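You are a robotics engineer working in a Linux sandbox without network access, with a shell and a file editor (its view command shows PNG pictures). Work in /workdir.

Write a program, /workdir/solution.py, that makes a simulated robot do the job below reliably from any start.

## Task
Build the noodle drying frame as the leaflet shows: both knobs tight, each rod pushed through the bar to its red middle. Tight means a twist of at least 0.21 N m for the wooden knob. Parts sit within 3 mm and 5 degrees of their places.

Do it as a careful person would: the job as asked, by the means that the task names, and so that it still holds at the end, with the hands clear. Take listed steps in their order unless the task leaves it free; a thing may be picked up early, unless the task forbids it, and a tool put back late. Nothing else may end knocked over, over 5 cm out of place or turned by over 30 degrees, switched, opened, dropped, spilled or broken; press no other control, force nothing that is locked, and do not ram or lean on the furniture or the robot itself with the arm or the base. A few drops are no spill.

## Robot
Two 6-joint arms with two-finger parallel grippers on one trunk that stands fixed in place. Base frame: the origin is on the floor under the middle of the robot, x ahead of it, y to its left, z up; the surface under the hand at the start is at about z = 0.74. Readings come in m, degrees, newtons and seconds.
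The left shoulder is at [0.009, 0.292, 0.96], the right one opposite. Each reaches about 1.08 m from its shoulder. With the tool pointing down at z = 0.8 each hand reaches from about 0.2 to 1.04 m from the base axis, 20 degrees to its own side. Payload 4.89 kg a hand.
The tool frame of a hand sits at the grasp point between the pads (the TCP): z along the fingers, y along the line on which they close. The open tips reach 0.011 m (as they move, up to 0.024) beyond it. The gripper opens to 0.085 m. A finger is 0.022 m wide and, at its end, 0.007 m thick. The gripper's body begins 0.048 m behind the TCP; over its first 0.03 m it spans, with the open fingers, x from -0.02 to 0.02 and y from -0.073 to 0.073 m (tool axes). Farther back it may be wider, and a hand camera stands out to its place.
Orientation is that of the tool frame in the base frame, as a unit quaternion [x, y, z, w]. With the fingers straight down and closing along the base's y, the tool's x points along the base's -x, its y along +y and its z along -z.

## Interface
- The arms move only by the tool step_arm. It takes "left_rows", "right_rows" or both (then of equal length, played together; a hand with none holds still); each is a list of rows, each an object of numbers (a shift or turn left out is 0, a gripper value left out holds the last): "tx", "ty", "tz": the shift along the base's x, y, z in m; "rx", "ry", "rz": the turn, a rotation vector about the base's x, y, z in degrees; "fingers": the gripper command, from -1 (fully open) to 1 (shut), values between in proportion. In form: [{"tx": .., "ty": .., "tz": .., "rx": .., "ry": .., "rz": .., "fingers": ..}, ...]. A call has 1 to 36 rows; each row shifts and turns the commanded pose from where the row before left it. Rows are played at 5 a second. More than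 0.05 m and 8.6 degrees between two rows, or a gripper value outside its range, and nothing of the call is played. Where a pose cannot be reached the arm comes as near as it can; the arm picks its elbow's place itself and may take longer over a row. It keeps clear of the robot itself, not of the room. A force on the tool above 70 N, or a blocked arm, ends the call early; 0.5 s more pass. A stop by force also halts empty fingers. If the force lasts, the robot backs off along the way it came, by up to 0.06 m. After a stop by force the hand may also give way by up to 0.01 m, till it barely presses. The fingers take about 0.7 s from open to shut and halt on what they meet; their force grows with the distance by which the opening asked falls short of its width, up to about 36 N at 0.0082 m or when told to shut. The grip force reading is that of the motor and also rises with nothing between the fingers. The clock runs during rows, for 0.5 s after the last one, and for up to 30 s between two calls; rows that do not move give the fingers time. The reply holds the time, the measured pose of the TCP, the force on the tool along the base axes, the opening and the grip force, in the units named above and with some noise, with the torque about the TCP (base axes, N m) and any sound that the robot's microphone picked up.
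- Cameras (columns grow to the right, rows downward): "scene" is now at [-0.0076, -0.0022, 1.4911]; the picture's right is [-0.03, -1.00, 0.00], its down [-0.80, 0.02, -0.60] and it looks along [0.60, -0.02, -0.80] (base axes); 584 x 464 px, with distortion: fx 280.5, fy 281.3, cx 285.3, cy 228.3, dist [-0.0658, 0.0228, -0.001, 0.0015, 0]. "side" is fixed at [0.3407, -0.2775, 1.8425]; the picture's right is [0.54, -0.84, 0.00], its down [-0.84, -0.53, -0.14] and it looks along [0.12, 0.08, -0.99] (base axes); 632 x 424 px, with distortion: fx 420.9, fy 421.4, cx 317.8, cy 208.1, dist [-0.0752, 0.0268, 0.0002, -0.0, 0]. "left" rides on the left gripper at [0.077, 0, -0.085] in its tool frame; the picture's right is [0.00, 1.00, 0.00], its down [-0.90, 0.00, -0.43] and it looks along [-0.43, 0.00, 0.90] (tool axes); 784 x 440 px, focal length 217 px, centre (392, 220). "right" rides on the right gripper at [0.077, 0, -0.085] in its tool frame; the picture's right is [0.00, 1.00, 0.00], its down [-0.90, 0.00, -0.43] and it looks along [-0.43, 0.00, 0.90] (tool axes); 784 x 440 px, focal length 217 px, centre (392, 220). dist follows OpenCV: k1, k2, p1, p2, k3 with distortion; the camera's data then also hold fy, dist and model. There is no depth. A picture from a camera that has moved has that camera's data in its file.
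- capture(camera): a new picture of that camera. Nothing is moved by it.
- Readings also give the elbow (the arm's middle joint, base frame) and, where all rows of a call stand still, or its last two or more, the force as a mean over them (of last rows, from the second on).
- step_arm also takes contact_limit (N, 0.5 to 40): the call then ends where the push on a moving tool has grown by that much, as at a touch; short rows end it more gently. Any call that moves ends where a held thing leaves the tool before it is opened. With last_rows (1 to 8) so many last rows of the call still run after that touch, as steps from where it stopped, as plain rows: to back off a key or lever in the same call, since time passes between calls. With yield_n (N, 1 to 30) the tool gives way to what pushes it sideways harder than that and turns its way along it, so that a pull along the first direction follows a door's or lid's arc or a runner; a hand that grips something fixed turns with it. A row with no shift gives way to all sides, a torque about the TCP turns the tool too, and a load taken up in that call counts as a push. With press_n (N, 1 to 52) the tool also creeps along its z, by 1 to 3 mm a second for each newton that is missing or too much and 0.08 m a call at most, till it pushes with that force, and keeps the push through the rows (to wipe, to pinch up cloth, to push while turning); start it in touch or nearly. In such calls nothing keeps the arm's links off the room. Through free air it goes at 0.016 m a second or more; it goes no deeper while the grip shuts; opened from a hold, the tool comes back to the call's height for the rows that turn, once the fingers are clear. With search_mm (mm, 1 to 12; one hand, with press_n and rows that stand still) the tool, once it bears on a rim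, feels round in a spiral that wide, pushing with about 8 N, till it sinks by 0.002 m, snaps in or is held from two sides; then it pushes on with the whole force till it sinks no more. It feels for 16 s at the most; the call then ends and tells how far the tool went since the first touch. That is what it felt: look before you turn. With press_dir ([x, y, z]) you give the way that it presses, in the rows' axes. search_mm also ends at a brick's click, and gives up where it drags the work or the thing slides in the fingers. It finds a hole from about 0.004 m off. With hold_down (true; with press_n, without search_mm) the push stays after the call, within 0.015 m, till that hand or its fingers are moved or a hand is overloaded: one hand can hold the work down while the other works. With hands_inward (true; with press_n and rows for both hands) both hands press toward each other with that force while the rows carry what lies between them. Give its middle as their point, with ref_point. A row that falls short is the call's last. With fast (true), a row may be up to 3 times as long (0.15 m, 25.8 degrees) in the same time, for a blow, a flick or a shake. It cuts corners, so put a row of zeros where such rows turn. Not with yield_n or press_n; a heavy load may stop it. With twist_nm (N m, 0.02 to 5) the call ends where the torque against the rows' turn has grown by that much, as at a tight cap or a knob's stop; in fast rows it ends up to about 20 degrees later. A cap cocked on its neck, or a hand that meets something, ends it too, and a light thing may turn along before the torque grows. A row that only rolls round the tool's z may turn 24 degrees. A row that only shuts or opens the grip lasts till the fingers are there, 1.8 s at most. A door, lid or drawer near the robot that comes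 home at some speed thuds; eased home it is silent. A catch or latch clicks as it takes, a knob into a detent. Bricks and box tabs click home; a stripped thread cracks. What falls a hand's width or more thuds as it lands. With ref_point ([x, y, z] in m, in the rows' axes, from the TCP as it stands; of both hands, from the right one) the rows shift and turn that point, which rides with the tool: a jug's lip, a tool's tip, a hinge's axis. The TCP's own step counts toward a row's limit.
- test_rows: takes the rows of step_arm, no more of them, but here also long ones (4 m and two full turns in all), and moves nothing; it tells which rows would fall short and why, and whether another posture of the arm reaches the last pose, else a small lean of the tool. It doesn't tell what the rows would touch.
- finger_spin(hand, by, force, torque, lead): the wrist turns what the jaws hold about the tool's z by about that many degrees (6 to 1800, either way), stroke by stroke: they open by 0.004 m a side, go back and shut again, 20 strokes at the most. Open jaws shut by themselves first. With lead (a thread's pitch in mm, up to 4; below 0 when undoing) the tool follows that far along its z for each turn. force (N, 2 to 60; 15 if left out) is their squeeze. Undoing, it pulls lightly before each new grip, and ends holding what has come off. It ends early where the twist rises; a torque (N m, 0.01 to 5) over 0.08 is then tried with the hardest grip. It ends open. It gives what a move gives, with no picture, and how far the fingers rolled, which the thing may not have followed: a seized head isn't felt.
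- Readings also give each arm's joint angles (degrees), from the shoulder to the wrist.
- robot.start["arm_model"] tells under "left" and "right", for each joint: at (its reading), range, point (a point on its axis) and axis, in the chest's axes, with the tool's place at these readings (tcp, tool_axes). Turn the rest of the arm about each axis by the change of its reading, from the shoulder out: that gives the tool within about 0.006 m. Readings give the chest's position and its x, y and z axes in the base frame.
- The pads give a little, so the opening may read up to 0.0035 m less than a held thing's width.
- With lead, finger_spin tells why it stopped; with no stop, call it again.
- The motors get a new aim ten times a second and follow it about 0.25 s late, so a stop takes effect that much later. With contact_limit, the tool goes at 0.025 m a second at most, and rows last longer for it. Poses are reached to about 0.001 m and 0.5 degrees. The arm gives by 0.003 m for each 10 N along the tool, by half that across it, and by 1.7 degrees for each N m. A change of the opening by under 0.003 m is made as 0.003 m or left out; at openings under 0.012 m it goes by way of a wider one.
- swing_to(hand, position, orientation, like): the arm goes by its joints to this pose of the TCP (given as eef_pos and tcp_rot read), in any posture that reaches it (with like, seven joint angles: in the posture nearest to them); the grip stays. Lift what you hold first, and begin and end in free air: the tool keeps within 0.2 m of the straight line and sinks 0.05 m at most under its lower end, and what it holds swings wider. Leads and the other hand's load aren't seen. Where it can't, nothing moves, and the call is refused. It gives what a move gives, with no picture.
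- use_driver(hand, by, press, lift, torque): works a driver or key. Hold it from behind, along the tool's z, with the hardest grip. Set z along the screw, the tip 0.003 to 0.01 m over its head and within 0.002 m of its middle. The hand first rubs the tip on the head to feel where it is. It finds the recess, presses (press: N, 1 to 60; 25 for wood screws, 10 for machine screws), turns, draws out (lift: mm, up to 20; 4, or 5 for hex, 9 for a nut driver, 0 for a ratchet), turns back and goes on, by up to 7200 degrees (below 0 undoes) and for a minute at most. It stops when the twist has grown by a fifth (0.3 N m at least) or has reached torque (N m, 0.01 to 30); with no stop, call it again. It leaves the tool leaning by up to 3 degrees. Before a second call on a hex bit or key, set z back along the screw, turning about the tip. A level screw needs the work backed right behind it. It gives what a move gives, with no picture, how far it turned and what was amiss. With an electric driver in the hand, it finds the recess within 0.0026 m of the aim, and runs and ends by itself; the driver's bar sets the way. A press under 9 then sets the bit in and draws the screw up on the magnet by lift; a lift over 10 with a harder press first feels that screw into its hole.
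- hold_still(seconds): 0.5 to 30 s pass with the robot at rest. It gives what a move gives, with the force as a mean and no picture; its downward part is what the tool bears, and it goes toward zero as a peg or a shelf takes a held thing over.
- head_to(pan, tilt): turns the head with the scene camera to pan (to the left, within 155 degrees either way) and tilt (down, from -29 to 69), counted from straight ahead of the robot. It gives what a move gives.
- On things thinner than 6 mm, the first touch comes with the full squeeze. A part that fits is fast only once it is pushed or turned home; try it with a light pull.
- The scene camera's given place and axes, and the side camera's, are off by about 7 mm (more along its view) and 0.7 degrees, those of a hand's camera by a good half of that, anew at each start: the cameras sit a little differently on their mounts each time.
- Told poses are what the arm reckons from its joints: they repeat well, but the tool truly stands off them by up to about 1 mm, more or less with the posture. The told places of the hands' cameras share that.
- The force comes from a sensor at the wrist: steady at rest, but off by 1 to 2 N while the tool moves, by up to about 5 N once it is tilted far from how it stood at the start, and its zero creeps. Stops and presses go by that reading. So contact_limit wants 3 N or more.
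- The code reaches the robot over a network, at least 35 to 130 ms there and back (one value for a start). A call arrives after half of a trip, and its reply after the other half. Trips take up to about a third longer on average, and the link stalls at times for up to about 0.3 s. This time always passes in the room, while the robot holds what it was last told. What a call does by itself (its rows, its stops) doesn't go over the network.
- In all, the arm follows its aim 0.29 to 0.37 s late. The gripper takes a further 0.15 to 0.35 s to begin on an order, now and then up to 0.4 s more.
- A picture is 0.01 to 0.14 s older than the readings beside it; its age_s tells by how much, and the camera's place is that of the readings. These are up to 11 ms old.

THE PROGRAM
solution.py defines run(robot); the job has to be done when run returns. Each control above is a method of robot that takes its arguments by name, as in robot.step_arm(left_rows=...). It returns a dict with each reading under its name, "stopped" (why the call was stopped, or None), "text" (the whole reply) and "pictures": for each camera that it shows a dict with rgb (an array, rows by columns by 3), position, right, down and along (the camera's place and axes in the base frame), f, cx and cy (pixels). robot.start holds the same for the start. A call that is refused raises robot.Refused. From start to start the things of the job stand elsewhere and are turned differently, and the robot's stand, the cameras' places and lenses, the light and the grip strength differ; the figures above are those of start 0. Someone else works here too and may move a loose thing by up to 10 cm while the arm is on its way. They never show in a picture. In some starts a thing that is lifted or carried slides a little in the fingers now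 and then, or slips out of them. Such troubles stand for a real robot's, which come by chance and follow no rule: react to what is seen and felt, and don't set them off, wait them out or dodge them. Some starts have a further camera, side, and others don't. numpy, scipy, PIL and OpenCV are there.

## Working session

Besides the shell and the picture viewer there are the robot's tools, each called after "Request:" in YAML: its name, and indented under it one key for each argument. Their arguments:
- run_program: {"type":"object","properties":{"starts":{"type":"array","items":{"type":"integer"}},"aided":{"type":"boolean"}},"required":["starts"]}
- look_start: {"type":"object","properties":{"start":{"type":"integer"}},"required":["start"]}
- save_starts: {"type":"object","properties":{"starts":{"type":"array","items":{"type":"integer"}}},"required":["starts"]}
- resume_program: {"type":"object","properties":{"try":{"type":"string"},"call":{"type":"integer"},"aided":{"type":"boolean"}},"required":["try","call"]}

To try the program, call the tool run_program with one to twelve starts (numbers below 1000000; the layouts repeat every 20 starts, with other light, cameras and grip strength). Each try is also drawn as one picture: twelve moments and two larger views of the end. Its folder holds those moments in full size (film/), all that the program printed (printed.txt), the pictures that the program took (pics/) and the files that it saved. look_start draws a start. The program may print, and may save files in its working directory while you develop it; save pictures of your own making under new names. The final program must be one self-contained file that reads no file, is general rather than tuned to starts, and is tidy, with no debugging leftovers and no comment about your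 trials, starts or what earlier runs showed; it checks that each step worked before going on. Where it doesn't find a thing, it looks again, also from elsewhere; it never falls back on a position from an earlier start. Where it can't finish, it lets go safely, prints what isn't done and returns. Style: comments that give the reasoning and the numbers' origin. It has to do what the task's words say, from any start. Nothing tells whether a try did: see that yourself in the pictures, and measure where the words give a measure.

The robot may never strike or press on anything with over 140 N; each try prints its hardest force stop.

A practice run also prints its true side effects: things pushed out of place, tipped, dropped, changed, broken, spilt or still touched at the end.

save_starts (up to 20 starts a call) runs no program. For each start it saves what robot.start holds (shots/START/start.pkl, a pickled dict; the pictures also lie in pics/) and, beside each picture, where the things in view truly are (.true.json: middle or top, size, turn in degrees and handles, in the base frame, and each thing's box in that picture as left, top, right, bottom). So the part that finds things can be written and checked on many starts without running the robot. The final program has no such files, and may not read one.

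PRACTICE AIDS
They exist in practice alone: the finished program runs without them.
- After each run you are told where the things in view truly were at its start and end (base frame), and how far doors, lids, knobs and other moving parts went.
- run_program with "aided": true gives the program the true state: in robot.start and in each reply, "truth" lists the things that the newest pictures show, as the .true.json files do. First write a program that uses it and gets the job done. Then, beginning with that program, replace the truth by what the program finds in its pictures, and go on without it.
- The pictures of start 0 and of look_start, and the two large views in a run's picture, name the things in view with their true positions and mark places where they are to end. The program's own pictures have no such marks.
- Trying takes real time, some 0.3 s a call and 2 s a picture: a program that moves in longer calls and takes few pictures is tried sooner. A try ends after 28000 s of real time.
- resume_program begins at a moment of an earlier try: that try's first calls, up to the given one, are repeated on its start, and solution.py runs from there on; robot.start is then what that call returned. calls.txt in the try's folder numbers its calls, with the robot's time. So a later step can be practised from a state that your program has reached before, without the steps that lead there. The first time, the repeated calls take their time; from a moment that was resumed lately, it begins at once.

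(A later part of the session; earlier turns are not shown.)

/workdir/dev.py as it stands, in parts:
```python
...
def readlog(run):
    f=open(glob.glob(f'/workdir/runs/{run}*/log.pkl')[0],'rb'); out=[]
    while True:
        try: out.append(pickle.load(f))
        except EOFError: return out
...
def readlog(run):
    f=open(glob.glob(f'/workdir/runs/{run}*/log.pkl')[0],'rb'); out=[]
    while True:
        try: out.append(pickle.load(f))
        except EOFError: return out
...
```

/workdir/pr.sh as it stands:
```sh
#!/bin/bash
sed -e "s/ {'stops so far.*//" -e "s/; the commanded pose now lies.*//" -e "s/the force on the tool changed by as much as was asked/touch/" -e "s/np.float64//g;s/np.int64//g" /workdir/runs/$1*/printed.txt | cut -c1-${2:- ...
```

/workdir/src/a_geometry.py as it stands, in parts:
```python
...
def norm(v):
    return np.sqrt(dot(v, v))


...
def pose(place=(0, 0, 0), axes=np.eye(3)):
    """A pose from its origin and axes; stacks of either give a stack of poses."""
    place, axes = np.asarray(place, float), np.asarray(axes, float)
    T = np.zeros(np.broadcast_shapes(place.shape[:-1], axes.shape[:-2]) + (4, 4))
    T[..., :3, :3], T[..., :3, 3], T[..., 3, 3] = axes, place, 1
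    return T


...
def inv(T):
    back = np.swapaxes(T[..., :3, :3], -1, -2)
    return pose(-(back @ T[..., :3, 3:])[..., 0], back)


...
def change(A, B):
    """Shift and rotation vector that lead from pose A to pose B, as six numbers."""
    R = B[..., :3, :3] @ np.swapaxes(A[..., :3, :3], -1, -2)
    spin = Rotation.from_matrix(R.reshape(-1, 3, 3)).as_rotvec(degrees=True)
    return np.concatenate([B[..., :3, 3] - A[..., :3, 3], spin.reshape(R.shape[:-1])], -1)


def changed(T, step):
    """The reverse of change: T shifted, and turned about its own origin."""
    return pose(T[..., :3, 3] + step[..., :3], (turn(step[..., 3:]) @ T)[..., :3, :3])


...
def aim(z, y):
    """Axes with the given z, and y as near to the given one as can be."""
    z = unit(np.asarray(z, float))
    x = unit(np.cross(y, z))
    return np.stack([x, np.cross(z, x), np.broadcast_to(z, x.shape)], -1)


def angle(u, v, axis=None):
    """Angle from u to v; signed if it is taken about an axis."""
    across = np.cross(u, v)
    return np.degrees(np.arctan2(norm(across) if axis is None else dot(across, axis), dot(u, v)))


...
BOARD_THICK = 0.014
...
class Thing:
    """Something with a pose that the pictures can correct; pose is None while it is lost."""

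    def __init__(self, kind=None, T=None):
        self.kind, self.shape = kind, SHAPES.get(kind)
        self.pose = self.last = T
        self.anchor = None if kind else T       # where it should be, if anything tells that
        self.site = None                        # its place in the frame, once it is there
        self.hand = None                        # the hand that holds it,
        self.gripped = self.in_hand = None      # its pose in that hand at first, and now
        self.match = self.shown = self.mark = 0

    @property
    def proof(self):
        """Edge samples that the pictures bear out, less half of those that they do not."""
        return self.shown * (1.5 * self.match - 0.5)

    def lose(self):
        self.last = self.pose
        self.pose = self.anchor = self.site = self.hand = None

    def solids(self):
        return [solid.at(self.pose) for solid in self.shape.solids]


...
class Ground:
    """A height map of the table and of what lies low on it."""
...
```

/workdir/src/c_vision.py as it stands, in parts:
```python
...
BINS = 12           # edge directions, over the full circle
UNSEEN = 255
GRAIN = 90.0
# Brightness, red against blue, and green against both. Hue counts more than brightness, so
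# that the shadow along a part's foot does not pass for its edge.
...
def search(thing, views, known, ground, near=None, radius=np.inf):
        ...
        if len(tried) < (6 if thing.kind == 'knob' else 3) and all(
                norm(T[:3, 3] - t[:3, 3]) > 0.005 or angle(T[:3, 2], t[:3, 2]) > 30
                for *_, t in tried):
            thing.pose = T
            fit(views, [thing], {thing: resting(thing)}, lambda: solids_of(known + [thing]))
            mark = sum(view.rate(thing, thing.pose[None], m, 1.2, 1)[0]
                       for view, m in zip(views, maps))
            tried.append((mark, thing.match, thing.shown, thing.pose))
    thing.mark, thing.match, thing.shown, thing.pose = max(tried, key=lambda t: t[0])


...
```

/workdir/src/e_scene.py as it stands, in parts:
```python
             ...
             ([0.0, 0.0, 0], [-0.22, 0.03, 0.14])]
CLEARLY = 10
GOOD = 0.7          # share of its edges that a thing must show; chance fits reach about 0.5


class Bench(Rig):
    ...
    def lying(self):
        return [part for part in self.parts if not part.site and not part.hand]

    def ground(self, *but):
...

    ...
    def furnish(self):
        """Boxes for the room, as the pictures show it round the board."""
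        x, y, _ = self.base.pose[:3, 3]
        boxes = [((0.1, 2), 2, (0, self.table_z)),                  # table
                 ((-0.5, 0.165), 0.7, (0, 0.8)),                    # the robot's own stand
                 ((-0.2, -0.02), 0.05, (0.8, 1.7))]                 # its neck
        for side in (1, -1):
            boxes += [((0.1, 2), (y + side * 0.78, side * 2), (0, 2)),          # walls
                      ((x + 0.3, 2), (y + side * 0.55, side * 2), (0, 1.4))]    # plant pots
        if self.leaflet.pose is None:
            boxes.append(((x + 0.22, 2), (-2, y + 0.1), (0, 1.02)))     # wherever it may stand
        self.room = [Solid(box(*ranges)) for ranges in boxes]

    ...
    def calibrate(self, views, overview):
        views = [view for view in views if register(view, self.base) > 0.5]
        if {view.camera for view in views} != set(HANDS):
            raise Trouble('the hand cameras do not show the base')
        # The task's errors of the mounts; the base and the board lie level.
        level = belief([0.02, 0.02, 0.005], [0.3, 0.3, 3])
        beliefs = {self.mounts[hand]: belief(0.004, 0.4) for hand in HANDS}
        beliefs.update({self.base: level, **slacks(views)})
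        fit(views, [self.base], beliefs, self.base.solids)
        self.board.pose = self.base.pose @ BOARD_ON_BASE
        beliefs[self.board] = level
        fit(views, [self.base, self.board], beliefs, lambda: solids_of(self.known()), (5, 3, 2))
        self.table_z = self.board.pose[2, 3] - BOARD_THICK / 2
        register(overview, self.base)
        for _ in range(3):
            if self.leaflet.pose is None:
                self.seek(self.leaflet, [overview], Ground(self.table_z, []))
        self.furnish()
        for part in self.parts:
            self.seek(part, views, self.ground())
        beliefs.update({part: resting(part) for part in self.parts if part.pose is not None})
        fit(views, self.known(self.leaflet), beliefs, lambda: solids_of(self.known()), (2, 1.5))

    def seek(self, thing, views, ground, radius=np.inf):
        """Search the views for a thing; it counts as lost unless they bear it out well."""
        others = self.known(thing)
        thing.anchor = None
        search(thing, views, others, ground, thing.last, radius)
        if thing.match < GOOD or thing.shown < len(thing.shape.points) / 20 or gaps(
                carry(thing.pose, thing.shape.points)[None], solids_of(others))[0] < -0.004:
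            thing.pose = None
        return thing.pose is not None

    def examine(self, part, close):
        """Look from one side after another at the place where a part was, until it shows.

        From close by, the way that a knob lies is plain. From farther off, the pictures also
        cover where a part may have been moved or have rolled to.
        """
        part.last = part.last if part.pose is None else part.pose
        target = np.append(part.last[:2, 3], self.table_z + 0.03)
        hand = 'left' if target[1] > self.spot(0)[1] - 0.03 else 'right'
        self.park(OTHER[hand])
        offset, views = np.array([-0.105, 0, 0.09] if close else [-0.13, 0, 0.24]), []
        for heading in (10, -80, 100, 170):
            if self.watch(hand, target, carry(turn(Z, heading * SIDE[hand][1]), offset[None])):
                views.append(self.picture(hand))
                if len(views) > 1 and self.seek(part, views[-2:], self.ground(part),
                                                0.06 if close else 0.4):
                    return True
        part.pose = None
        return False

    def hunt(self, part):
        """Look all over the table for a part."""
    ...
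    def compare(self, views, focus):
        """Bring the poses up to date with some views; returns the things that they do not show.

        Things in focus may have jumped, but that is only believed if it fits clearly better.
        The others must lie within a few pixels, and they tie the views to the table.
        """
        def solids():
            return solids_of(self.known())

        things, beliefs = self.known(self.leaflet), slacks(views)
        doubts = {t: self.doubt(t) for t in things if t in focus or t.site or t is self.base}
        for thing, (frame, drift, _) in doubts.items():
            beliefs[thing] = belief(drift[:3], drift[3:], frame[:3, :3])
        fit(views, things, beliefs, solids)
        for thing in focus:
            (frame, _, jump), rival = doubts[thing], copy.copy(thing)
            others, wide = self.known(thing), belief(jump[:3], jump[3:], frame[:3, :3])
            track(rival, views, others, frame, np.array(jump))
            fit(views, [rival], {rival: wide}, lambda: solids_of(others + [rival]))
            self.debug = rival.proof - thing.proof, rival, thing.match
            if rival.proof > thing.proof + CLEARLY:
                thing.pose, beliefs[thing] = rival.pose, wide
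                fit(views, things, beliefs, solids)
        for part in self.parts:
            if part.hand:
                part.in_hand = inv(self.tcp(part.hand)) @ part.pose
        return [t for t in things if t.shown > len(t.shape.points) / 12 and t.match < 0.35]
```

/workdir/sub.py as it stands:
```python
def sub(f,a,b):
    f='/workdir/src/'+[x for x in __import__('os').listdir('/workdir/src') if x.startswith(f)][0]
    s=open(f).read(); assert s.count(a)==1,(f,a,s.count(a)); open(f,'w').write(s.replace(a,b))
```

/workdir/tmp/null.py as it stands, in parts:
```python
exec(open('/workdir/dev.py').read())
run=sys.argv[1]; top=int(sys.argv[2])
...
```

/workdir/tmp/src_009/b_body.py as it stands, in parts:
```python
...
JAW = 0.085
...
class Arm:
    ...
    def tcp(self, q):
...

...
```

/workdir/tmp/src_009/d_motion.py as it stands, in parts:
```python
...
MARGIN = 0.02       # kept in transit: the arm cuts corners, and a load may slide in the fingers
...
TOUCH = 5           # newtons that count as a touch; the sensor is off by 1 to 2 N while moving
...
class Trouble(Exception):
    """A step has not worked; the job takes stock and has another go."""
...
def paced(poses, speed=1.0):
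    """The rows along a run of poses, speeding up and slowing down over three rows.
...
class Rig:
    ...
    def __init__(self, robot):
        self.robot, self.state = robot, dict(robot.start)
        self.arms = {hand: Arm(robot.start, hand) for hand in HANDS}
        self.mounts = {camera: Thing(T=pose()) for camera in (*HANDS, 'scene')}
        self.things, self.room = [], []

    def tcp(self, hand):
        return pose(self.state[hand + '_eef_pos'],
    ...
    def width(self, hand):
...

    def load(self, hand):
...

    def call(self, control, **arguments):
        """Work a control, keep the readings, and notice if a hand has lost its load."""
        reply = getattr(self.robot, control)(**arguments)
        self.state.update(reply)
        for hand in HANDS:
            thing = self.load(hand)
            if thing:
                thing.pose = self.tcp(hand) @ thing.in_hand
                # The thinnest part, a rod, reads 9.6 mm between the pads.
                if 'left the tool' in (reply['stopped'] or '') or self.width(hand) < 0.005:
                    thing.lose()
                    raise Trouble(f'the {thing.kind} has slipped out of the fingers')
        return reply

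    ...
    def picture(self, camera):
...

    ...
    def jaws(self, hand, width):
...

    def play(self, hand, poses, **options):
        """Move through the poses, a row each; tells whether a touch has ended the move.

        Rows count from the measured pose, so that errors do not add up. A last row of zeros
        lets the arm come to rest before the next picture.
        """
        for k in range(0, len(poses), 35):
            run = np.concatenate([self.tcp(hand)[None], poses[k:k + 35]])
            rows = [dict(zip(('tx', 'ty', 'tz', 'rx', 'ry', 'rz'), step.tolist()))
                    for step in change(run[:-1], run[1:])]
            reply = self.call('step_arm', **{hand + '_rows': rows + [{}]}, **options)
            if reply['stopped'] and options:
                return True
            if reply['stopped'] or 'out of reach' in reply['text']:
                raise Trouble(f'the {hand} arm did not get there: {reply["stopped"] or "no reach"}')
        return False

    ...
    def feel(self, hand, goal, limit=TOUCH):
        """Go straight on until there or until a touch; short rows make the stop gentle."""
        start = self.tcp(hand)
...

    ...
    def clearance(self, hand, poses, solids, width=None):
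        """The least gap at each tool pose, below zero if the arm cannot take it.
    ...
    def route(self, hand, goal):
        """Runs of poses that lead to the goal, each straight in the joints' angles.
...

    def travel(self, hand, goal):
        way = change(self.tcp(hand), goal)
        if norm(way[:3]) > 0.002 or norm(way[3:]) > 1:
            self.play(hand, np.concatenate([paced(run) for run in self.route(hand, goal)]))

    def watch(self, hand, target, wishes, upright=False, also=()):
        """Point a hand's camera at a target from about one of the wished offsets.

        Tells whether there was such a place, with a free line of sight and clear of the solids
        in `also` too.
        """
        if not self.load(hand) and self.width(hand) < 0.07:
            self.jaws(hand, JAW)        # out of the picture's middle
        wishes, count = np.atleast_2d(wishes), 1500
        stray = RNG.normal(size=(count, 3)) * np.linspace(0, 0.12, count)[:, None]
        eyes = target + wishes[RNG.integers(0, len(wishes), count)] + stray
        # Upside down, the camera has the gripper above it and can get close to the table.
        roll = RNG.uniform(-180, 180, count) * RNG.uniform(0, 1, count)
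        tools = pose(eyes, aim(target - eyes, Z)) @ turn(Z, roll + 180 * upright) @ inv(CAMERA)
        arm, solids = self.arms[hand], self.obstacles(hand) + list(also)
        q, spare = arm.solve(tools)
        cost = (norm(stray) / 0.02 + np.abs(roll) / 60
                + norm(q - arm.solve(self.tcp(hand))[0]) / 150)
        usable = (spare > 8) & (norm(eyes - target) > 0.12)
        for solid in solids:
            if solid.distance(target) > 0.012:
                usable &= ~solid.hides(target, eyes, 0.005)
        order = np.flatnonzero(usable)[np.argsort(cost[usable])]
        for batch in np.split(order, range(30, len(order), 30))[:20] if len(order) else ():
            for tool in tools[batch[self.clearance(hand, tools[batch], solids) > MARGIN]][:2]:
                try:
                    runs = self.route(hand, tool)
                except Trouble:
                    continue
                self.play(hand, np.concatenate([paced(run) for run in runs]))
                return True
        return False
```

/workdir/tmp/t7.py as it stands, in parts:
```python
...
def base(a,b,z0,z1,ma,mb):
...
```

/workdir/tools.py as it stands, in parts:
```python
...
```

```bash
cd /workdir && ./pr.sh 009_start3 190 | sed -n 15,130p
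```

```text
   knob 0.45 510 
#22 t=52 cpu=19 === post at -140 mm
  #22 pick post left w32+24 hold [-17.   0.  14.] pick z[-0.64  0.02 -0.77] place z[ 0.77 -0.   -0.64] at [ 0.455 -0.09   0.884]
    #24 look l post m0.93 n110 err [1.  0.6 0.5] tilt 90/90.1  moved [ 0.6  0.1  1.1 -0.2  0.1  0. ]
    #30 look l post(held) m0.87 n84 err [ 1.1  0.5 -1.9] tilt 90/91.5 misfit -64.7 470.9 91.7 moved [ 0.5  0.7 -2.4 -0.2  1.4  0.3]
    gone [('bar', (0.33), (47))]
    #33 look lr post(held) m0.89 n153 err [0.2 0.6 0.1] tilt 2/1.7 misfit 47.4 6.2 1.9 moved [ 2.9  1.1 -2.6  0.1  1.6  0. ]
    #36 look lr post(held) m0.86 n172 err [ 0.1  0.5 -0.2] tilt 1/0.6 misfit 25.3 1.2 0.5 moved [-0.3 -0.1  0.4 -0.2 -0.1 -0.1]
    #39 look lr post(held) m0.85 n174 err [-0.1  0.5 -0.5] tilt 0/0.2 misfit 24.9 0.7 0.3 moved [-0.1  0.  -0.1  0.1 -0.  -0. ]
      #42 step_arm stopped: stopped in row 9 (left hand): touch
    #42 look lr post(held) m0.82 n148 err [-0.1  0.2  1.8] tilt 0/0.2 misfit 2.2 0.7 0.4 moved [ 0.  -0.   2.2 -0.  -0.   0. ]
    #45 look lr post(held) m0.85 n175 err [0.6 0.3 0.1] tilt 0/0.2 misfit 22.5 0.4 0.3 moved [-0.1  0.  -2.4 -0.1  0.  -0. ]
      #48 step_arm stopped: stopped in row 8 (left hand): touch
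    #48 look lr post(held) m0.83 n149 err [0.3 0.1 2.1] tilt 0/0.2 misfit 2.6 0.6 0.4 moved [ 0.1  0.1  2.6  0.1 -0.   0. ]
    #51 look lr post(held) m0.87 n175 err [ 0.1  0.3 -0.8] tilt 0/0.2 misfit 21.7 0.5 0.4 moved [ 0.1  0.  -2.5  0.   0.  -0. ]
    #54 look lr post(held) m0.88 n173 err [-0.1  0.2  0.2] tilt 0/0.2 misfit 25.6 0.5 0.4 moved [-0.  -0.1  0.3 -0.  -0.  -0. ]
      #57 step_arm stopped: stopped in row 9 (left hand): touch
    #57 look lr post(held) m0.83 n147 err [-0.1  0.3  1.8] tilt 0/0.2 misfit 2.3 0.6 0.3 moved [ 0.1 -0.1  1.9 -0.1  0.1 -0. ]
    #60 look lr post(held) m0.88 n174 err [-0.3  0.2 -0.7] tilt 0/0.2 misfit 22.8 0.4 0.3 moved [-0.1  0.1 -2.2  0.1 -0.   0. ]
post at -140 mm: the post does not go home
#63 t=126 cpu=25 === post at -140 mm
    #65 look lr post(held) m0.86 n167 err [ 0.9  0.2 -0.6] tilt 0/0.1 misfit 49.9 0.5 0.2 moved [ 0.3 -0.1  0.2  0.   0.1  0.1]
    #68 look lr post(held) m0.90 n180 err [0.2 0.9 0.2] tilt 1/0.4 misfit 25.6 1.3 0.5 moved [-0.   0.1  0.5 -0.   0.  -0. ]
    #71 look lr post(held) m0.83 n181 err [-0.   0.5  0.1] tilt 0/0.3 misfit 24.5 0.5 0.2 moved [-0.1  0.1 -0.7 -0.  -0.2  0. ]
      #74 step_arm stopped: stopped in row 9 (left hand): touch
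    #74 look lr post(held) m0.95 n145 err [-0.   0.2  0.5] tilt 0/0.2 misfit 1.0 0.8 0.3 moved [ 0.1 -0.4  0.9 -0.1  0.2 -0. ]
    #78 look lr post m0.94 n199 err [ 0.1  0.5 -0.2] tilt 0/0.1 misfit 0.3 0.4 1.3 moved [ 0.1  0.3 -0.7  0.1 -0.1 -1.1]
#81 t=148 cpu=28 === post at +140 mm
    #86 seek bar True m0.92 n544 err [ 0.6  0.7 -1. ] tilt 0/90.1
  #86 pick post left w32+24 hold [-17.   0.  14.] pick z[-0.64 -0.03 -0.76] place z[ 0.77 -0.   -0.64] at [0.455 0.19  0.884]
    #87 look l post m0.94 n110 err [0.7 0.2 0.3] tilt 90/89.9  moved [ 0.3 -0.3  0.6 -0.3 -0.2 -0.1]
    #93 look l post(held) m0.87 n89 err [ 0.6 -0.1 -1.5] tilt 90/90.6 misfit -64.2 295.0 90.7 moved [-0.3  0.7 -1.4  0.2  0.7 -0.4]
    #96 look lr post(held) m0.91 n165 err [ 0.5  0.4 -1.1] tilt 0/0.2 misfit 48.4 0.8 0.2 moved [-0.6 -0.1 -1.  -0.1 -0.5  0.1]
    #99 look lr post(held) m0.94 n179 err [ 0.7  0.4 -0.1] tilt 0/0.4 misfit 25.5 1.0 0.4 moved [-0.2  0.   0.2  0.  -0.1 -0. ]
    #102 look lr post(held) m0.93 n178 err [ 0.8  0.6 -0.4] tilt 0/0.3 misfit 25.3 1.1 0.3 moved [ 0.1 -0.1  0.2  0.   0.   0. ]
    #105 look lr post(held) m0.94 n177 err [0.1 0.7 0.2] tilt 0/0.4 misfit 24.8 0.7 0.3 moved [-0.   0.1 -0.4  0.   0.  -0. ]
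      #108 step_arm stopped: stopped in row 9 (left hand): touch
    #108 look lr post(held) m0.91 n150 err [-0.2  0.4  0.2] tilt 0/0.4 misfit 0.8 0.9 0.3 moved [-0.4  0.   0.4 -0.  -0.1  0. ]
    #112 look lr post m0.95 n206 err [ 0.7  0.5 -0.5] tilt 0/0.1 misfit 0.2 0.9 0.7 moved [ 0.9  0.2 -0.6  0.2  0.4  0.8]
#115 t=211 cpu=33 === bar
  #115 pick bar left w30+24 hold [ 0. 16. -0.] pick z[ 0.03  0.   -1.  ] place z[ 0.  0. -1.] at [0.455 0.05  0.983]
    #117 look l bar m1.00 n148 err [ 0.6 -0.  -0.2] tilt 0/90.3  moved [-0.  -0.7  0.8  0.2 -0.1 -0. ]
    #123 look l bar(held) m0.98 n66 err [-0.1 -0.3  0.4] tilt 0/89.8 misfit -160.2 145.9 1.6 moved [ 0.6 -0.3  0.3 -0.4  0.2 -0. ]
    #126 look lr bar(held) m0.95 n193 err [-0.   0.1 -0.2] tilt 1/90.1 misfit 65.5 1.4 0.3 moved [ 0.   0.6 -0.3  0.3 -0.  -0.1]
    #129 look lr bar(held) m0.91 n216 err [ 0.5  0.  -0.5] tilt 1/90.1 misfit 41.2 0.8 0.2 moved [ 0.2 -0.1 -0.   0.   0.1  0.2]
      #132 step_arm stopped: stopped in row 13 (left hand): touch
    #132 look lr bar(held) m0.92 n366 err [ 0.   0.4 -0.4] tilt 0/90.0 misfit 0.3 1.1 0.4 moved [-0.2  0.2 -0.1 -0.   0.1 -0. ]
    #136 look lr bar m0.89 n463 err [ 0.5  0.2 -0.5] tilt 0/90.0 misfit 0.1 1.0 0.3 moved [-0.5 -0.2 -0.2 -0.   0.  -0. ]
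#139 t=255 cpu=36 === knob at -140 mm
    #144 seek knob True m0.94 n147 err [0.5 1.1 0.1] tilt 0/0.4
  #144 pick knob left w31+24 hold [-0. -0. 21.] pick z[ 0.01 -0.   -1.  ] place z[ 0.  0. -1.] at [ 0.455 -0.09   1.012]
    #145 look l knob m0.97 n63 err [ 0.3  0.4 -1.4] tilt 0/4.2  moved [-0.2 -0.7 -1.5 -0.2 -3.8 -5.3]
    #151 look l knob(held) m0.85 n50 err [-0.3  0.2 -1.5] tilt 0/4.6 misfit -190.3 363.0 4.5 moved [-0.4 -0.4  0.3 -2.6  0.9 -0.5]
    #154 look lr knob(held) m0.64 n117 err [-0.3 -0.  -1.3] tilt 4/2.4 misfit 39.6 2.0 2.3 moved [-0.2  0.3  0.9  0.2 -2.6  0. ]
    #157 look lr knob(held) m0.72 n100 err [0.3 0.5 0.2] tilt 4/1.9 misfit 13.9 1.0 2.0 moved [ 0.4  0.1  0.4 -0.2  2.1 -0. ]
    #160 look lr knob(held) m0.71 n109 err [-0.   0.6 -0.8] tilt 4/1.8 misfit 13.9 0.9 1.7 moved [-0.1 -0.  -0.4  0.1 -1.6 -0. ]
      #163 step_arm stopped: stopped in row 5 (left hand): touch
    #163 look lr knob(held) m0.81 n100 err [ 0.3  0.7 -1.1] tilt 0/0.4 misfit 5.5 0.3 0.5 moved [-0.   0.1 -0.  -0.1  1.   0. ]
      #170 finger_spin stopped: None {'left_mean force': [0.34, 0.59, 1.01], 'right_mean force': [-0.22, 0.7, 0.27], 'fingers rolled': 720.0, 'strokes': 6}
      #172 finger_spin stopped: None {'left_mean force': [-0.29, 0.06, 0.44], 'right_mean force': [-0.14, 0.67, 0.07], 'fingers rolled': 720.0, 'strokes': 6}
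      #174 finger_spin stopped: the twist at the wrist rose to the torque asked for {'left_mean force': [0.01, 0.66, 1.22], 'right_mean force': [-0.14, 0.78, 0.15], 'fingers rolled': 651.0, 
    #176 look l knob m0.92 n60 err [-0.1  0.8 -0.8] tilt 0/0.1 misfit -0.9 1.0 0.1 moved [-0.2  1.  -1.2 -0.1 -0.   0. ]
#177 t=489 cpu=40 === knob at +140 mm
    #182 seek knob True m0.93 n162 err [ 0.7  0.7 -0.2] tilt 0/4.4
    #186 seek knob True m0.95 n146 err [0.5 0.8 0.4] tilt 0/0.7
  #186 pick knob left w31+24 hold [-0. -0. 21.] pick z[ 0.01  0.01 -1.  ] place z[ 0.  0. -1.] at [0.455 0.19  1.013]
    #187 look l knob m0.89 n61 err [ 0.8 -0.5 -1.7] tilt 0/4.7  moved [ 0.3 -1.3 -2.1 -3.5 -3.3  2.2]
    #193 look l knob(held) m0.79 n51 err [ 0.   0.2 -1.3] tilt 0/5.3 misfit -190.6 292.4 5.3 moved [ 0.4 -0.2  1.  -1.1  0.1  0. ]
    #196 look lr knob(held) m0.76 n135 err [ 0.4  0.5 -0.5] tilt 6/0.5 misfit 40.6 0.5 0.5 moved [ 0.6  0.6  1.2  0.1 -0.2 -0. ]
    #199 look lr knob(held) m0.72 n110 err [ 0.2 -0.1 -0.3] tilt 5/1.0 misfit 13.6 0.8 1.1 moved [-0.4 -0.1 -0.4 -0.3  0.8 -0. ]
      #202 step_arm stopped: stopped in row 5 (left hand): touch
    #202 look lr knob(held) m0.40 n99 err [4.1 2.  6.7] tilt 5/1.1 misfit 14.6 4.0 1.0 moved [ 3.9  1.4  7.7  0.3 -1.   0. ]
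    #204 look lr knob(held) m0.32 n101 err [4.6 2.1 6.5] tilt 5/0.5 misfit 14.3 4.9 0.6 moved [ 0.4  0.1 -0.2 -0.5  1.4 -0. ]
    gone [('knob', (0.32), (101))]
knob at +140 mm: the knob does not show clearly in the fingers
#207 t=544 cpu=44 === knob at +140 mm
    #209 look lr knob(held) m0.66 n122 err [ 0.4  0.8 -0.4] tilt 6/1.9 misfit 31.3 4.0 1.8 moved [-4.  -1.3 -7.5  0.6 -1.6 -0. ]
    #212 look lr knob(held) m0.65 n131 err [ 0.4  0.7 -1. ] tilt 5/1.2 misfit 14.3 0.8 1.2 moved [-0.2 -0.2 -0.4 -0.4  1.  -0. ]
      #215 step_arm stopped: stopped in row 5 (left hand): touch
    #215 look lr knob(held) m0.43 n151 err [-12.8  -4.6  13.9] tilt 0/3.7 misfit 20.3 14.1 3.8 moved [-12.5  -4.8  14.   -1.1   3.2   0. ]
    #217 look lr knob(held) m0.41 n151 err [-21.   -7.5   8.7] tilt 0/2.8 misfit 15.0 22.5 2.9 moved [-8.2 -2.9 -5.3  0.3 -0.9  0. ]
knob at +140 mm: the knob does not show clearly in the fingers
    #220 look l knob(held) m0.58 n58 err [ 1.  -4.5 -6.1] tilt 2/11.4 misfit -221.1 202.6 11.4 moved [ -4.2  16.5 -13.3  11.    2.9   0. ]
      #223 step_arm stopped: stopped in row 6 (left hand): touch
    #225 look l knob m0.96 n60 err [ 1.2 -2.1 -3.8] tilt 0/0.8  moved [ 0.7 -0.2 -0.9  0.4 -1.   9.7]
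#228 t=584 cpu=49 === knob at +140 mm
    #233 seek knob True m0.93 n150 err [0.7 1.  0.1] tilt 0/0.0
  #233 pick knob left w31+24 hold [ 0.  0. 21.] pick z[-0. -0. -1.] place z[ 0. -0. -1.] at [0.455 0.191 1.013]
    #234 look l knob m0.99 n63 err [ 0.6  0.6 -1.2] tilt 0/1.8  moved [-0.1 -0.5 -1.4 -0.3 -1.8 -5.2]
    gone [('base', (0.1), (78))]
    #240 look l knob(held) m0.82 n59 err [-0.6 -0.7 -1.9] tilt 0/1.8 misfit -190.8 185.7 1.7 moved [ 0.1 -1.3 -0.3  0.3 -0.   0.1]
    #243 look lr knob(held) m0.73 n108 err [ 0.5  0.7 -0.8] tilt 3/3.7 misfit 42.3 7.5 3.8 moved [-5.9 -2.5  2.8 -2.   3.5 -0. ]
    gone [('base', (0.08), (137)), ('bar', (0.21), (385)), ('post', (0.12), (169))]
    #246 look lr knob(held) m0.75 n121 err [-0.1  0.9 -0.6] tilt 4/2.1 misfit 13.5 0.8 2.2 moved [ 0.4  0.2 -0.1 -1.1  1.9 -0. ]
    gone [('base', (0.09), (301))]
    #249 look lr knob(held) m0.70 n112 err [ 0.6  1.1 -0.8] tilt 6/4.7 misfit 1.3 1.7 4.6 moved [ 0.2  0.1  0.6  2.2 -4.  -0. ]
    gone [('base', (0.11), (285))]
    #252 look lr knob(held) m0.85 n114 err [ 0.3  1.3 -0.6] tilt 6/3.9 misfit 13.6 1.3 3.8 moved [-0.2 -0.1 -0.3 -0.4  0.7  0. ]
    gone [('base', (0.11), (288))]
    #255 look lr knob(held) m0.79 n115 err [ 0.7  1.  -0.2] tilt 3/0.3 misfit 14.9 0.4 0.4 moved [ 0.2  0.2  0.3 -0.2  0.4  0. ]
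    gone [('base', (0.08), (311))]
    #258 look lr knob(held) m0.75 n114 err [ 0.9  1.  -0.4] tilt 3/0.7 misfit 0.7 0.9 0.8 moved [-0.1 -0.1 -0.  -0.2  0.4 -0. ]
    gone [('base', (0.11), (304))]
    #261 look lr knob(held) m0.83 n112 err [ 0.9  1.1 -0.2] tilt 3/0.3 misfit 14.0 0.8 0.2 moved [ 0.2  0.1 -0.   0.4 -0.7 -0. ]
    gone [('base', (0.08), (312))]
    #264 look lr knob(held) m0.78 n114 err [ 0.7  1.  -0.3] tilt 3/0.0 misfit 13.8 0.4 0.1 moved [-0.2 -0.2  0.2 -0.1  0.3  0. ]
    gone [('base', (0.08), (310))]
    #267 look lr knob(held) m0.78 n114 err [ 0.7  0.7 -0.3] tilt 3/0.0 misfit 0.8 0.5 0.1 moved [ 0.2 -0.   0.1  0.  -0.1 -0. ]
    gone [('base', (0.09), (303))]
    #270 look lr knob(held) m0.88 n115 err [0.6 0.9 0.1] tilt 3/0.8 misfit 14.3 0.8 0.7 moved [-0.3 -0.  -0.1  0.4 -0.7 -0. ]
    gone [('base', (0.09), (310))]
    #273 look lr knob(held) m0.81 n115 err [0.6 0.8 0.1] tilt 3/0.7 misfit 14.2 0.7 0.7 moved [ 0.1  0.1 -0.  -0.3  0.6 -0. ]
    gone [('base', (0.09), (313))]
knob at +140 mm: the knob does not go home
      #276 step_arm stopped: stopped in row 5 (left hand): the force on the tool passed its limit at 80 N (the readings are from after the stop); the commanded pose is now the measured one
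post at +140 mm: the left arm did not get there: stopped in row 5 (left hand): the force on the tool passed its limit at 80 N (the readings are from after the stop); the commanded pose is no
```

```bash
cd /workdir && cat > tmp/q.py <<'E'
exec(open('/workdir/dev.py').read())
L=readlog('009_start1')
seen=set()
for name,k,r in L[1:]:
    if name=='finger_spin' or (r.get('stopped') and 'block' in r['stopped']):
        print(r['n'],name,{a:b for a,b in k.items() if 'rows' not in a}); print('   ',r['text'][-900:].replace('\n',' | '))
print(list(L[5][2].keys()))
E
python3 tmp/q.py | cut -c1-1200
```

```text
88 step_arm {}
    ] | left_wrist_torque: [0.04, -0.17, 0.08] | left_gripper_width: 0.0852 | left_grip_force: 0.1 | left_joint angles: [14.6, -35.3, 0.0, 124.0, 130.9, 83.7, -0.6] | left_elbow: [-0.18, 0.475, 1.3071] | right_eef_pos: [0.5047, 0.0499, 1.0679] | right_tcp_rot: [-0.706, 0.708, 0.0, -0.002] | right_contact_force: [-0.1, -0.8, -1.3] | right_wrist_torque: [0.11, -0.01, 0.02] | right_gripper_width: 0.03 | right_grip_force: 33.5 | right_joint angles: [34.6, 20.0, 0.0, 77.2, 97.0, 90.0, -55.1] | right_elbow: [0.1749, -0.332, 1.359] | left joints allow a turn about the tool's z of: [170.0, -170.0] | the left forearm leant on something, up to 50 N | chest position: [0.0001, -0.0001, 0.96] | chest axes: [[1.0, 0.0001, -0.0001], [-0.0001, 1.0, 0.0], [0.0001, 0.0, 1.0]] | head pan, tilt: [3.4, 54.1] | stops so far: 1 | stopped in row 14 (left hand): the arm was blocked (forearm on something outside); the commanded pose is now the measured one
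90 step_arm {}
    ontact_force: [-1.3, -0.1, -0.8] | left_wrist_torque: [0.01, -0.19, 0.06] | left_gripper_width: 0.0852 | left_grip_force: 0.0 | left_joint angles: [18.8, -37.0, 0.0, 124.4, 130.8, 87.9, -5.4] | left_elbow: [-0.1838, 0.496, 1.3] | right_eef_pos: [0.505, 0.0498, 1.0676] | right_tcp_rot: [-0.706, 0.708, 0.001, -0.002] | right_contact_force: [-0.4, -1.3, -2.3] | right_wrist_torque: [0.19, -0.05, 0.03] | right_gripper_width: 0.03 | right_grip_force: 33.7 | right_joint angles: [34.7, 20.0, 0.0, 77.2, 97.0, 90.0, -55.1] | right_elbow: [0.1749, -0.332, 1.359] | left joints allow a turn about the tool's z of: [170.0, -180.0] | the left forearm leant on something, up to 58 N | chest position: [0.0005, -0.0004, 0.96] | chest axes: [[1.0, 0.0, -0.0005], [0.0, 1.0, 0.0003], [0.0005, -0.0003, 1.0]] | head pan, tilt: [3.4, 54.1] | stops so far: 2 | stopped in row 14 (left hand): the arm was blocked; the commanded pose is now the measured one
151 finger_spin {'hand': 'left', 'by': 720, 'force': 20, 'torque': 0.3, 'lead': 1.0}
    t: 383.5 | left_eef_pos: [0.5051, -0.0908, 1.0347] | left_tcp_rot: [0.223, 0.975, -0.004, 0.004] | left_contact_force: [-0.3, -0.1, 0.2] | left_mean force: [-0.26, 0.04, 0.25] | left_wrist_torque: [0.02, -0.05, 0.01] | left_gripper_width: 0.0456 | left_grip_force: 0.0 | left_joint angles: [37.5, 24.4, 0.0, 76.0, 101.1, 89.8, 11.7] | left_elbow: [0.195, 0.3072, 1.3472] | right_eef_pos: [0.4999, -0.4193, 1.1001] | right_tcp_rot: [-0.003, 1.0, 0.001, 0.002] | right_contact_force: [0.0, -0.7, 0.0] | right_mean force: [-0.17, -0.91, -0.07] | right_wrist_torque: [0.11, 0.02, 0.0] | right_gripper_width: 0.0852 | right_grip_force: 0.1 | right_joint angles: [-17.7, -9.8, 0.0, 105.2, 95.6, 89.9, -18.0] | right_elbow: [-0.0069, -0.3911, 1.3791] | chest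 position: [0.0001, -0.0001, 0.96] | chest axes: [[1.0, 0.0, 0.0], [0.0, 1.0, 0.0], [0.0, 0.0, 1.0]] | head pan, tilt: [3.4, 54.1] | stops so far: 2 | fingers rolled: 720.0 | strokes: 6
153 finger_spin {'hand': 'left', 'by': 720, 'force': 20, 'torque': 0.3, 'lead': 1.0}
    t: 440.0 | left_eef_pos: [0.5047, -0.0908, 1.0304] | left_tcp_rot: [0.217, 0.976, 0.01, 0.006] | left_contact_force: [-0.3, -0.2, 0.1] | left_mean force: [-0.14, -0.22, 0.04] | left_wrist_torque: [0.04, -0.05, 0.04] | left_gripper_width: 0.0456 | left_grip_force: 0.1 | left_joint angles: [38.0, 24.9, 0.0, 75.9, 101.0, 91.2, 12.9] | left_elbow: [0.197, 0.3038, 1.3448] | right_eef_pos: [0.4999, -0.4193, 1.1001] | right_tcp_rot: [-0.003, 1.0, 0.001, 0.002] | right_contact_force: [0.1, -0.9, -0.2] | right_mean force: [-0.02, -1.16, -0.04] | right_wrist_torque: [0.12, 0.03, 0.0] | right_gripper_width: 0.0852 | right_grip_force: 0.2 | right_joint angles: [-17.7, -9.8, 0.0, 105.2, 95.6, 89.9, -18.0] | right_elbow: [-0.0069, -0.3911, 1.3791] | chest position: [0.0001, -0.0001, 0.96] | chest axes: [[1.0, 0.0, 0.0], [0.0, 1.0, 0.0], [0.0, 0.0, 1.0]] | head pan, tilt: [3.4, 54.1] | stops so far: 2 | fingers rolled: 720.0 | strokes: 6
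155 finger_spin {'hand': 'left', 'by': 720, 'force': 20, 'torque': 0.3, 'lead': 1.0}
    97] | left_tcp_rot: [0.881, 0.474, -0.007, -0.004] | left_contact_force: [0.0, 0.4, 0.3] | left_mean force: [0.09, 0.25, 0.38] | left_wrist_torque: [-0.06, 0.0, 0.01] | left_gripper_width: 0.046 | left_grip_force: 0.0 | left_joint angles: [37.3, 25.2, 0.0, 75.3, 99.7, 89.6, -86.1] | left_elbow: [0.1998, 0.304, 1.3439] | right_eef_pos: [0.4999, -0.4193, 1.1001] | right_tcp_rot: [-0.003, 1.0, 0.001, 0.002] | right_contact_force: [0.1, -1.2, -0.1] | right_mean force: [0.07, -1.11, -0.18] | right_wrist_torque: [0.16, 0.04, 0.0] | right_gripper_width: 0.0852 | right_grip_force: 0.0 | right_joint angles: [-17.7, -9.8, 0.0, 105.2, 95.6, 89.9, -18.0] | right_elbow: [-0.0069, -0.3911, 1.3791] | chest position: [0.0001, -0.0001, 0.96] | chest axes: [[1.0, 0.0, 0.0], [0.0, 1.0, 0.0], [0.0, 0.0, 1.0]] | head pan, tilt: [3.4, 54.1] | stops so far: 2 | fingers rolled: 641.0 | strokes: 6 | stopped: the twist at the wrist rose to the torque asked for
186 finger_spin {'hand': 'left', 'by': 720, 'force': 20, 'torque': 0.3, 'lead': 1.0}
    t: 617.8 | left_eef_pos: [0.5044, 0.1899, 1.0342] | left_tcp_rot: [0.026, 1.0, 0.004, 0.0] | left_contact_force: [-0.2, -0.2, 0.2] | left_mean force: [-0.06, -0.21, 0.23] | left_wrist_torque: [0.01, -0.03, 0.02] | left_gripper_width: 0.046 | left_grip_force: 0.1 | left_joint angles: [12.1, 0.9, 0.0, 105.2, 106.0, 90.5, 9.1] | left_elbow: [0.065, 0.4119, 1.3851] | right_eef_pos: [0.5004, -0.419, 1.1005] | right_tcp_rot: [0.0, 1.0, 0.0, -0.001] | right_contact_force: [0.0, -0.3, -0.2] | right_mean force: [-0.04, -0.53, -0.15] | right_wrist_torque: [0.05, 0.01, 0.03] | right_gripper_width: 0.0852 | right_grip_force: 0.1 | right_joint angles: [-17.6, -9.6, 0.0, 104.9, 95.3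, 90.1, -17.6] | right_elbow: [-0.0051, -0.392, 1.3791] | chest position: [0.0001, -0.0001, 0.96] | chest axes: [[1.0, 0.0, 0.0], [0.0, 1.0, 0.0], [0.0, 0.0, 1.0]] | head pan, tilt: [3.4, 54.1] | stops so far: 2 | fingers rolled: 720.0 | strokes: 6
188 finger_spin {'hand': 'left', 'by': 720, 'force': 20, 'torque': 0.3, 'lead': 1.0}
    t: 675.3 | left_eef_pos: [0.5053, 0.1896, 1.031] | left_tcp_rot: [0.023, 1.0, -0.007, 0.002] | left_contact_force: [0.0, 0.5, 0.5] | left_mean force: [0.09, 0.27, 0.53] | left_wrist_torque: [-0.06, 0.0, 0.0] | left_gripper_width: 0.046 | left_grip_force: 0.0 | left_joint angles: [11.5, 0.7, 0.0, 106.0, 107.2, 89.2, 8.9] | left_elbow: [0.0639, 0.4119, 1.3851] | right_eef_pos: [0.5004, -0.4191, 1.1005] | right_tcp_rot: [0.0, 1.0, 0.0, -0.001] | right_contact_force: [0.0, -1.0, -0.2] | right_mean force: [-0.16, -0.69, -0.24] | right_wrist_torque: [0.15, 0.02, 0.03] | right_gripper_width: 0.0852 | right_grip_force: 0.1 | right_joint angles: [-17.6, -9.6, 0.0, 104.9, 95.3, 90.1, -17.6] | right_elbow: [-0.0051, -0.392, 1.3791] | chest position: [0.0001, -0.0001, 0.96] | chest axes: [[1.0, 0.0, 0.0], [0.0, 1.0, 0.0], [0.0, 0.0, 1.0]] | head pan, tilt: [3.4, 54.1] | stops so far: 2 | fingers rolled: 720.0 | strokes: 6
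190 finger_spin {'hand': 'left', 'by': 720, 'force': 20, 'torque': 0.3, 'lead': 1.0}
    .0291] | left_tcp_rot: [0.898, 0.44, -0.004, -0.004] | left_contact_force: [0.4, -0.2, 0.7] | left_mean force: [0.24, -0.16, 0.71] | left_wrist_torque: [0.02, 0.04, 0.0] | left_gripper_width: 0.046 | left_grip_force: 0.1 | left_joint angles: [11.9, 1.4, 0.0, 105.3, 106.1, 90.1, -115.9] | left_elbow: [0.0689, 0.411, 1.3849] | right_eef_pos: [0.5004, -0.419, 1.1004] | right_tcp_rot: [0.0, 1.0, 0.0, -0.001] | right_contact_force: [0.1, -1.0, 0.2] | right_mean force: [-0.02, -0.88, -0.11] | right_wrist_torque: [0.15, 0.04, 0.03] | right_gripper_width: 0.0852 | right_grip_force: 0.1 | right_joint angles: [-17.6, -9.6, 0.0, 104.9, 95.3, 90.1, -17.6] | right_elbow: [-0.0051, -0.392, 1.3791] | chest position: [0.0001, -0.0001, 0.96] | chest axes: [[1.0, 0.0, 0.0], [0.0, 1.0, 0.0], [0.0, 0.0, 1.0]] | head pan, tilt: [3.4, 54.1] | stops so far: 2 | fingers rolled: 664.0 | strokes: 6 | stopped: the twist at the wrist rose to the torque asked for
['stopped', 'text', 'taken', 'truth', 'pictures', 'n']
```

```bash
cd /workdir && cat > tmp/e1.py <<'E'
from sub import sub
# ---- Thing
sub('a','''    """Something with a pose that the pictures can correct; pose is None while it is lost."""
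''','''    """Something with a pose that the pictures can correct; pose is None while it is unknown."""
''')
sub('a','''        self.match = self.shown = self.mark = 0
''','''        self.missed = False                     # it has to be looked for
        self.match = self.shown = 0
''')
sub('a','''        self.last = self.pose
        self.pose = self.anchor = self.site = self.hand = None
''','''        self.last, self.missed = self.pose, True
        self.pose = self.anchor = self.site = self.hand = None
''')
sub('c','''    thing.mark, thing.match, thing.shown, thing.pose = max(tried, key=lambda t: t[0])
''','''    _, thing.match, thing.shown, thing.pose = max(tried, key=lambda t: t[0])
    if thing.kind == 'knob' and abs(thing.pose[2, 2]) > 0.98:      # on either end it stands level
        thing.pose = pose(thing.pose[:3, 3], aim(thing.pose[2, 2] * Z, thing.pose[:3, 1]))
''')
sub('c','''UNSEEN = 255
GRAIN = 90.0
''','''UNSEEN = 255        # in a distance map: behind the robot
GRAIN = 90.0        # an edge weaker than this, 9 % a pixel, may be the wood's grain
''')
# ---- motion
sub('d','''        self.things, self.room = [], []
''','''        self.things, self.room = [], []
        self.knocks = 0         # moves that have met something unforeseen
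''')
sub('d','''        reply = getattr(self.robot, control)(**arguments)
        self.state.update(reply)
''','''        try:
            reply = getattr(self.robot, control)(**arguments)
        except self.robot.Refused as refusal:
            raise Trouble(f'{control} was refused: {refusal}') from refusal
        self.state.update(reply)
''')
sub('d','''                    thing.lose()
                    raise''','''                    thing.hand = None
                    if not thing.site:          # a part that is on its way in may stay there
                        thing.lose()
                    raise''')
sub('d','''            if reply['stopped'] or 'out of reach' in reply['text']:
''','''            if reply['stopped'] or 'out of reach' in reply['text']:
                self.knocks += bool(reply['stopped'])
''')
sub('d','''    def travel(self, hand, goal):
        way = change(self.tcp(hand), goal)
        if norm(way[:3]) > 0.002 or norm(way[3:]) > 1:
            self.play(hand, np.concatenate([paced(run) for run in self.route(hand, goal)]))
''','''    def follow(self, hand, runs):
        """Go along a route; once a hand has met something unforeseen, slowly and by feel."""
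        wary = {'contact_limit': 2 * TOUCH} if self.knocks else {}
        if self.play(hand, np.concatenate([paced(run) for run in runs]), **wary):
            raise Trouble(f'something is in the way of the {hand} hand')

    def travel(self, hand, goal):
        way = change(self.tcp(hand), goal)
        if norm(way[:3]) > 0.002 or norm(way[3:]) > 1:
            self.follow(hand, self.route(hand, goal))
''')
sub('d','''        if not self.load(hand) and self.width(hand) < 0.07:
            self.jaws(hand, JAW)        # out of the picture's middle
        wishes, count''','''        wishes, count''')
sub('d','''            for tool in tools[batch[self.clearance(hand, tools[batch], solids) > MARGIN]][:2]:
''','''            for tool in tools[batch[self.clearance(hand, tools[batch], solids, JAW) > MARGIN]][:2]:
''')
sub('d','''                self.play(hand, np.concatenate([paced(run) for run in runs]))
                return True
''','''                self.follow(hand, runs)
                if self.width(hand) < 0.07:
                    self.jaws(hand, JAW)        # out of the picture's middle
                return True
''')
sub('d','''        """Point a hand's camera at a target from about one of the wished offsets.
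''','''        """Point an empty hand's camera at a target from about one of the wished offsets.
''')
# ---- scene
sub('e','''CLEARLY = 10
GOOD = 0.7          # share of its edges that a thing must show; chance fits reach about 0.5
''','''GOOD = 0.7          # share of its edges that a thing must show to be found anew,
FAIR = 0.5          # and where it is expected; chance fits reach about this much
CLEARLY = 10        # edge samples by which a far-off fit has to beat the expected one
''')
sub('e','''                 ((-0.5, 0.165), 0.7, (0, 0.8)),                    # the robot's own stand
''','''                 ((-2, x - 0.74), 2, (0, 2)),                       # the wall behind the robot
                 ((-0.5, 0.165), 0.7, (0, 0.8)),                    # the robot's own stand
''')
sub('e','''            boxes += [((0.1, 2), (y + side * 0.78, side * 2), (0, 2)),          # walls
                      ((x + 0.3, 2), (y + side * 0.55, side * 2), (0, 1.4))]    # plant pots
''','''            boxes += [(2, (y + side * 0.78, side * 2), (0, 2)),                 # side wall
                      ((x + 0.3, 2), (y + side * 0.55, side * 2), (0, 2))]      # pots and shelf
''')
sub('e','''        for part in self.parts:
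            self.seek(part, views, self.ground())
''','''        for part in self.parts:
            part.missed = not self.seek(part, views, self.ground())
''')
sub('e','''        part.pose = None
        return False

    def hunt''','''        part.lose() if part.pose is not None else None
        return False

    def hunt''')
sub('e','''            self.debug = rival.proof - thing.proof, rival, thing.match
''','')
sub('e','''        for part in self.parts:
            if part.hand:
                part.in_hand = inv(self.tcp(part.hand)) @ part.pose
        return [t for t in things if t.shown > len(t.shape.points) / 12 and t.match < 0.35]
''','''        for part in self.parts:
            if part.hand and part.match > FAIR:
                part.in_hand = inv(self.tcp(part.hand)) @ part.pose
            elif part.hand:
                part.pose = self.tcp(part.hand) @ part.in_hand
        return [thing for thing in things if thing.shown > 50 and thing.match < 0.3]

    def look(self, hands, *focus):
        """Compare with new pictures, and take note of what is no longer where it was."""
        for thing in self.compare([self.picture(hand) for hand in hands], focus):
            if thing in self.lying():
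                thing.missed = True
            elif thing is not self.board and not thing.hand:
                raise Trouble(f'the {thing.kind} is not where it was')

    def follow_frame(self, views):
        """Find the base again after it has been moved; what it carries has gone along."""
        was = self.base.last = self.base.pose
        carried = {part: inv(was) @ part.pose for part in self.parts if part.site}
        for part in carried:
            part.pose = None
        if not self.seek(self.base, views, Ground(self.table_z + BOARD_THICK, []), 0.35):
            self.base.pose = was
        heading = (angle(was[:3, 0], self.base.pose[:3, 0], Z) + 90) % 180 - 90
        self.base.pose = changed(was, np.array([*(self.base.pose - was)[:2, 3], 0, 0, 0, heading]))
        for part, place in carried.items():
            part.pose = self.base.pose @ place
''')
E
python3 tmp/e1.py 2>&1 || (cd /workdir && PYTHONPATH=/workdir python3 tmp/e1.py); sed -n 105,150p src/e_scene.py
```

```text
            part.missed = not self.seek(part, views, self.ground())
        beliefs.update({part: resting(part) for part in self.parts if part.pose is not None})
        fit(views, self.known(self.leaflet), beliefs, lambda: solids_of(self.known()), (2, 1.5))

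    def seek(self, thing, views, ground, radius=np.inf):
        """Search the views for a thing; it counts as lost unless they bear it out well."""
        others = self.known(thing)
        thing.anchor = None
        search(thing, views, others, ground, thing.last, radius)
        if thing.match < GOOD or thing.shown < len(thing.shape.points) / 20 or gaps(
                carry(thing.pose, thing.shape.points)[None], solids_of(others))[0] < -0.004:
            thing.pose = None
        return thing.pose is not None

    def examine(self, part, close):
        """Look from one side after another at the place where a part was, until it shows.

        From close by, the way that a knob lies is plain. From farther off, the pictures also
        cover where a part may have been moved or have rolled to.
        """
        part.last = part.last if part.pose is None else part.pose
        target = np.append(part.last[:2, 3], self.table_z + 0.03)
        hand = 'left' if target[1] > self.spot(0)[1] - 0.03 else 'right'
        self.park(OTHER[hand])
        offset, views = np.array([-0.105, 0, 0.09] if close else [-0.13, 0, 0.24]), []
        for heading in (10, -80, 100, 170):
            if self.watch(hand, target, carry(turn(Z, heading * SIDE[hand][1]), offset[None])):
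                views.append(self.picture(hand))
                if len(views) > 1 and self.seek(part, views[-2:], self.ground(part),
                                                0.06 if close else 0.4):
                    return True
        part.lose() if part.pose is not None else None
        return False

    def hunt(self, part):
        """Look all over the table for a part."""
        part.last = None
        for hand in HANDS:
            self.park(OTHER[hand])
            views = []
            for target, offset in SURVEY[:3] + OUTSKIRTS:
                if self.watch(hand, self.spot(target * SIDE[hand]), offset * SIDE[hand]):
                    views.append(self.picture(hand))
                    if len(views) > 1 and self.seek(part, views[-2:], self.ground()):
                        return True
        return False
```

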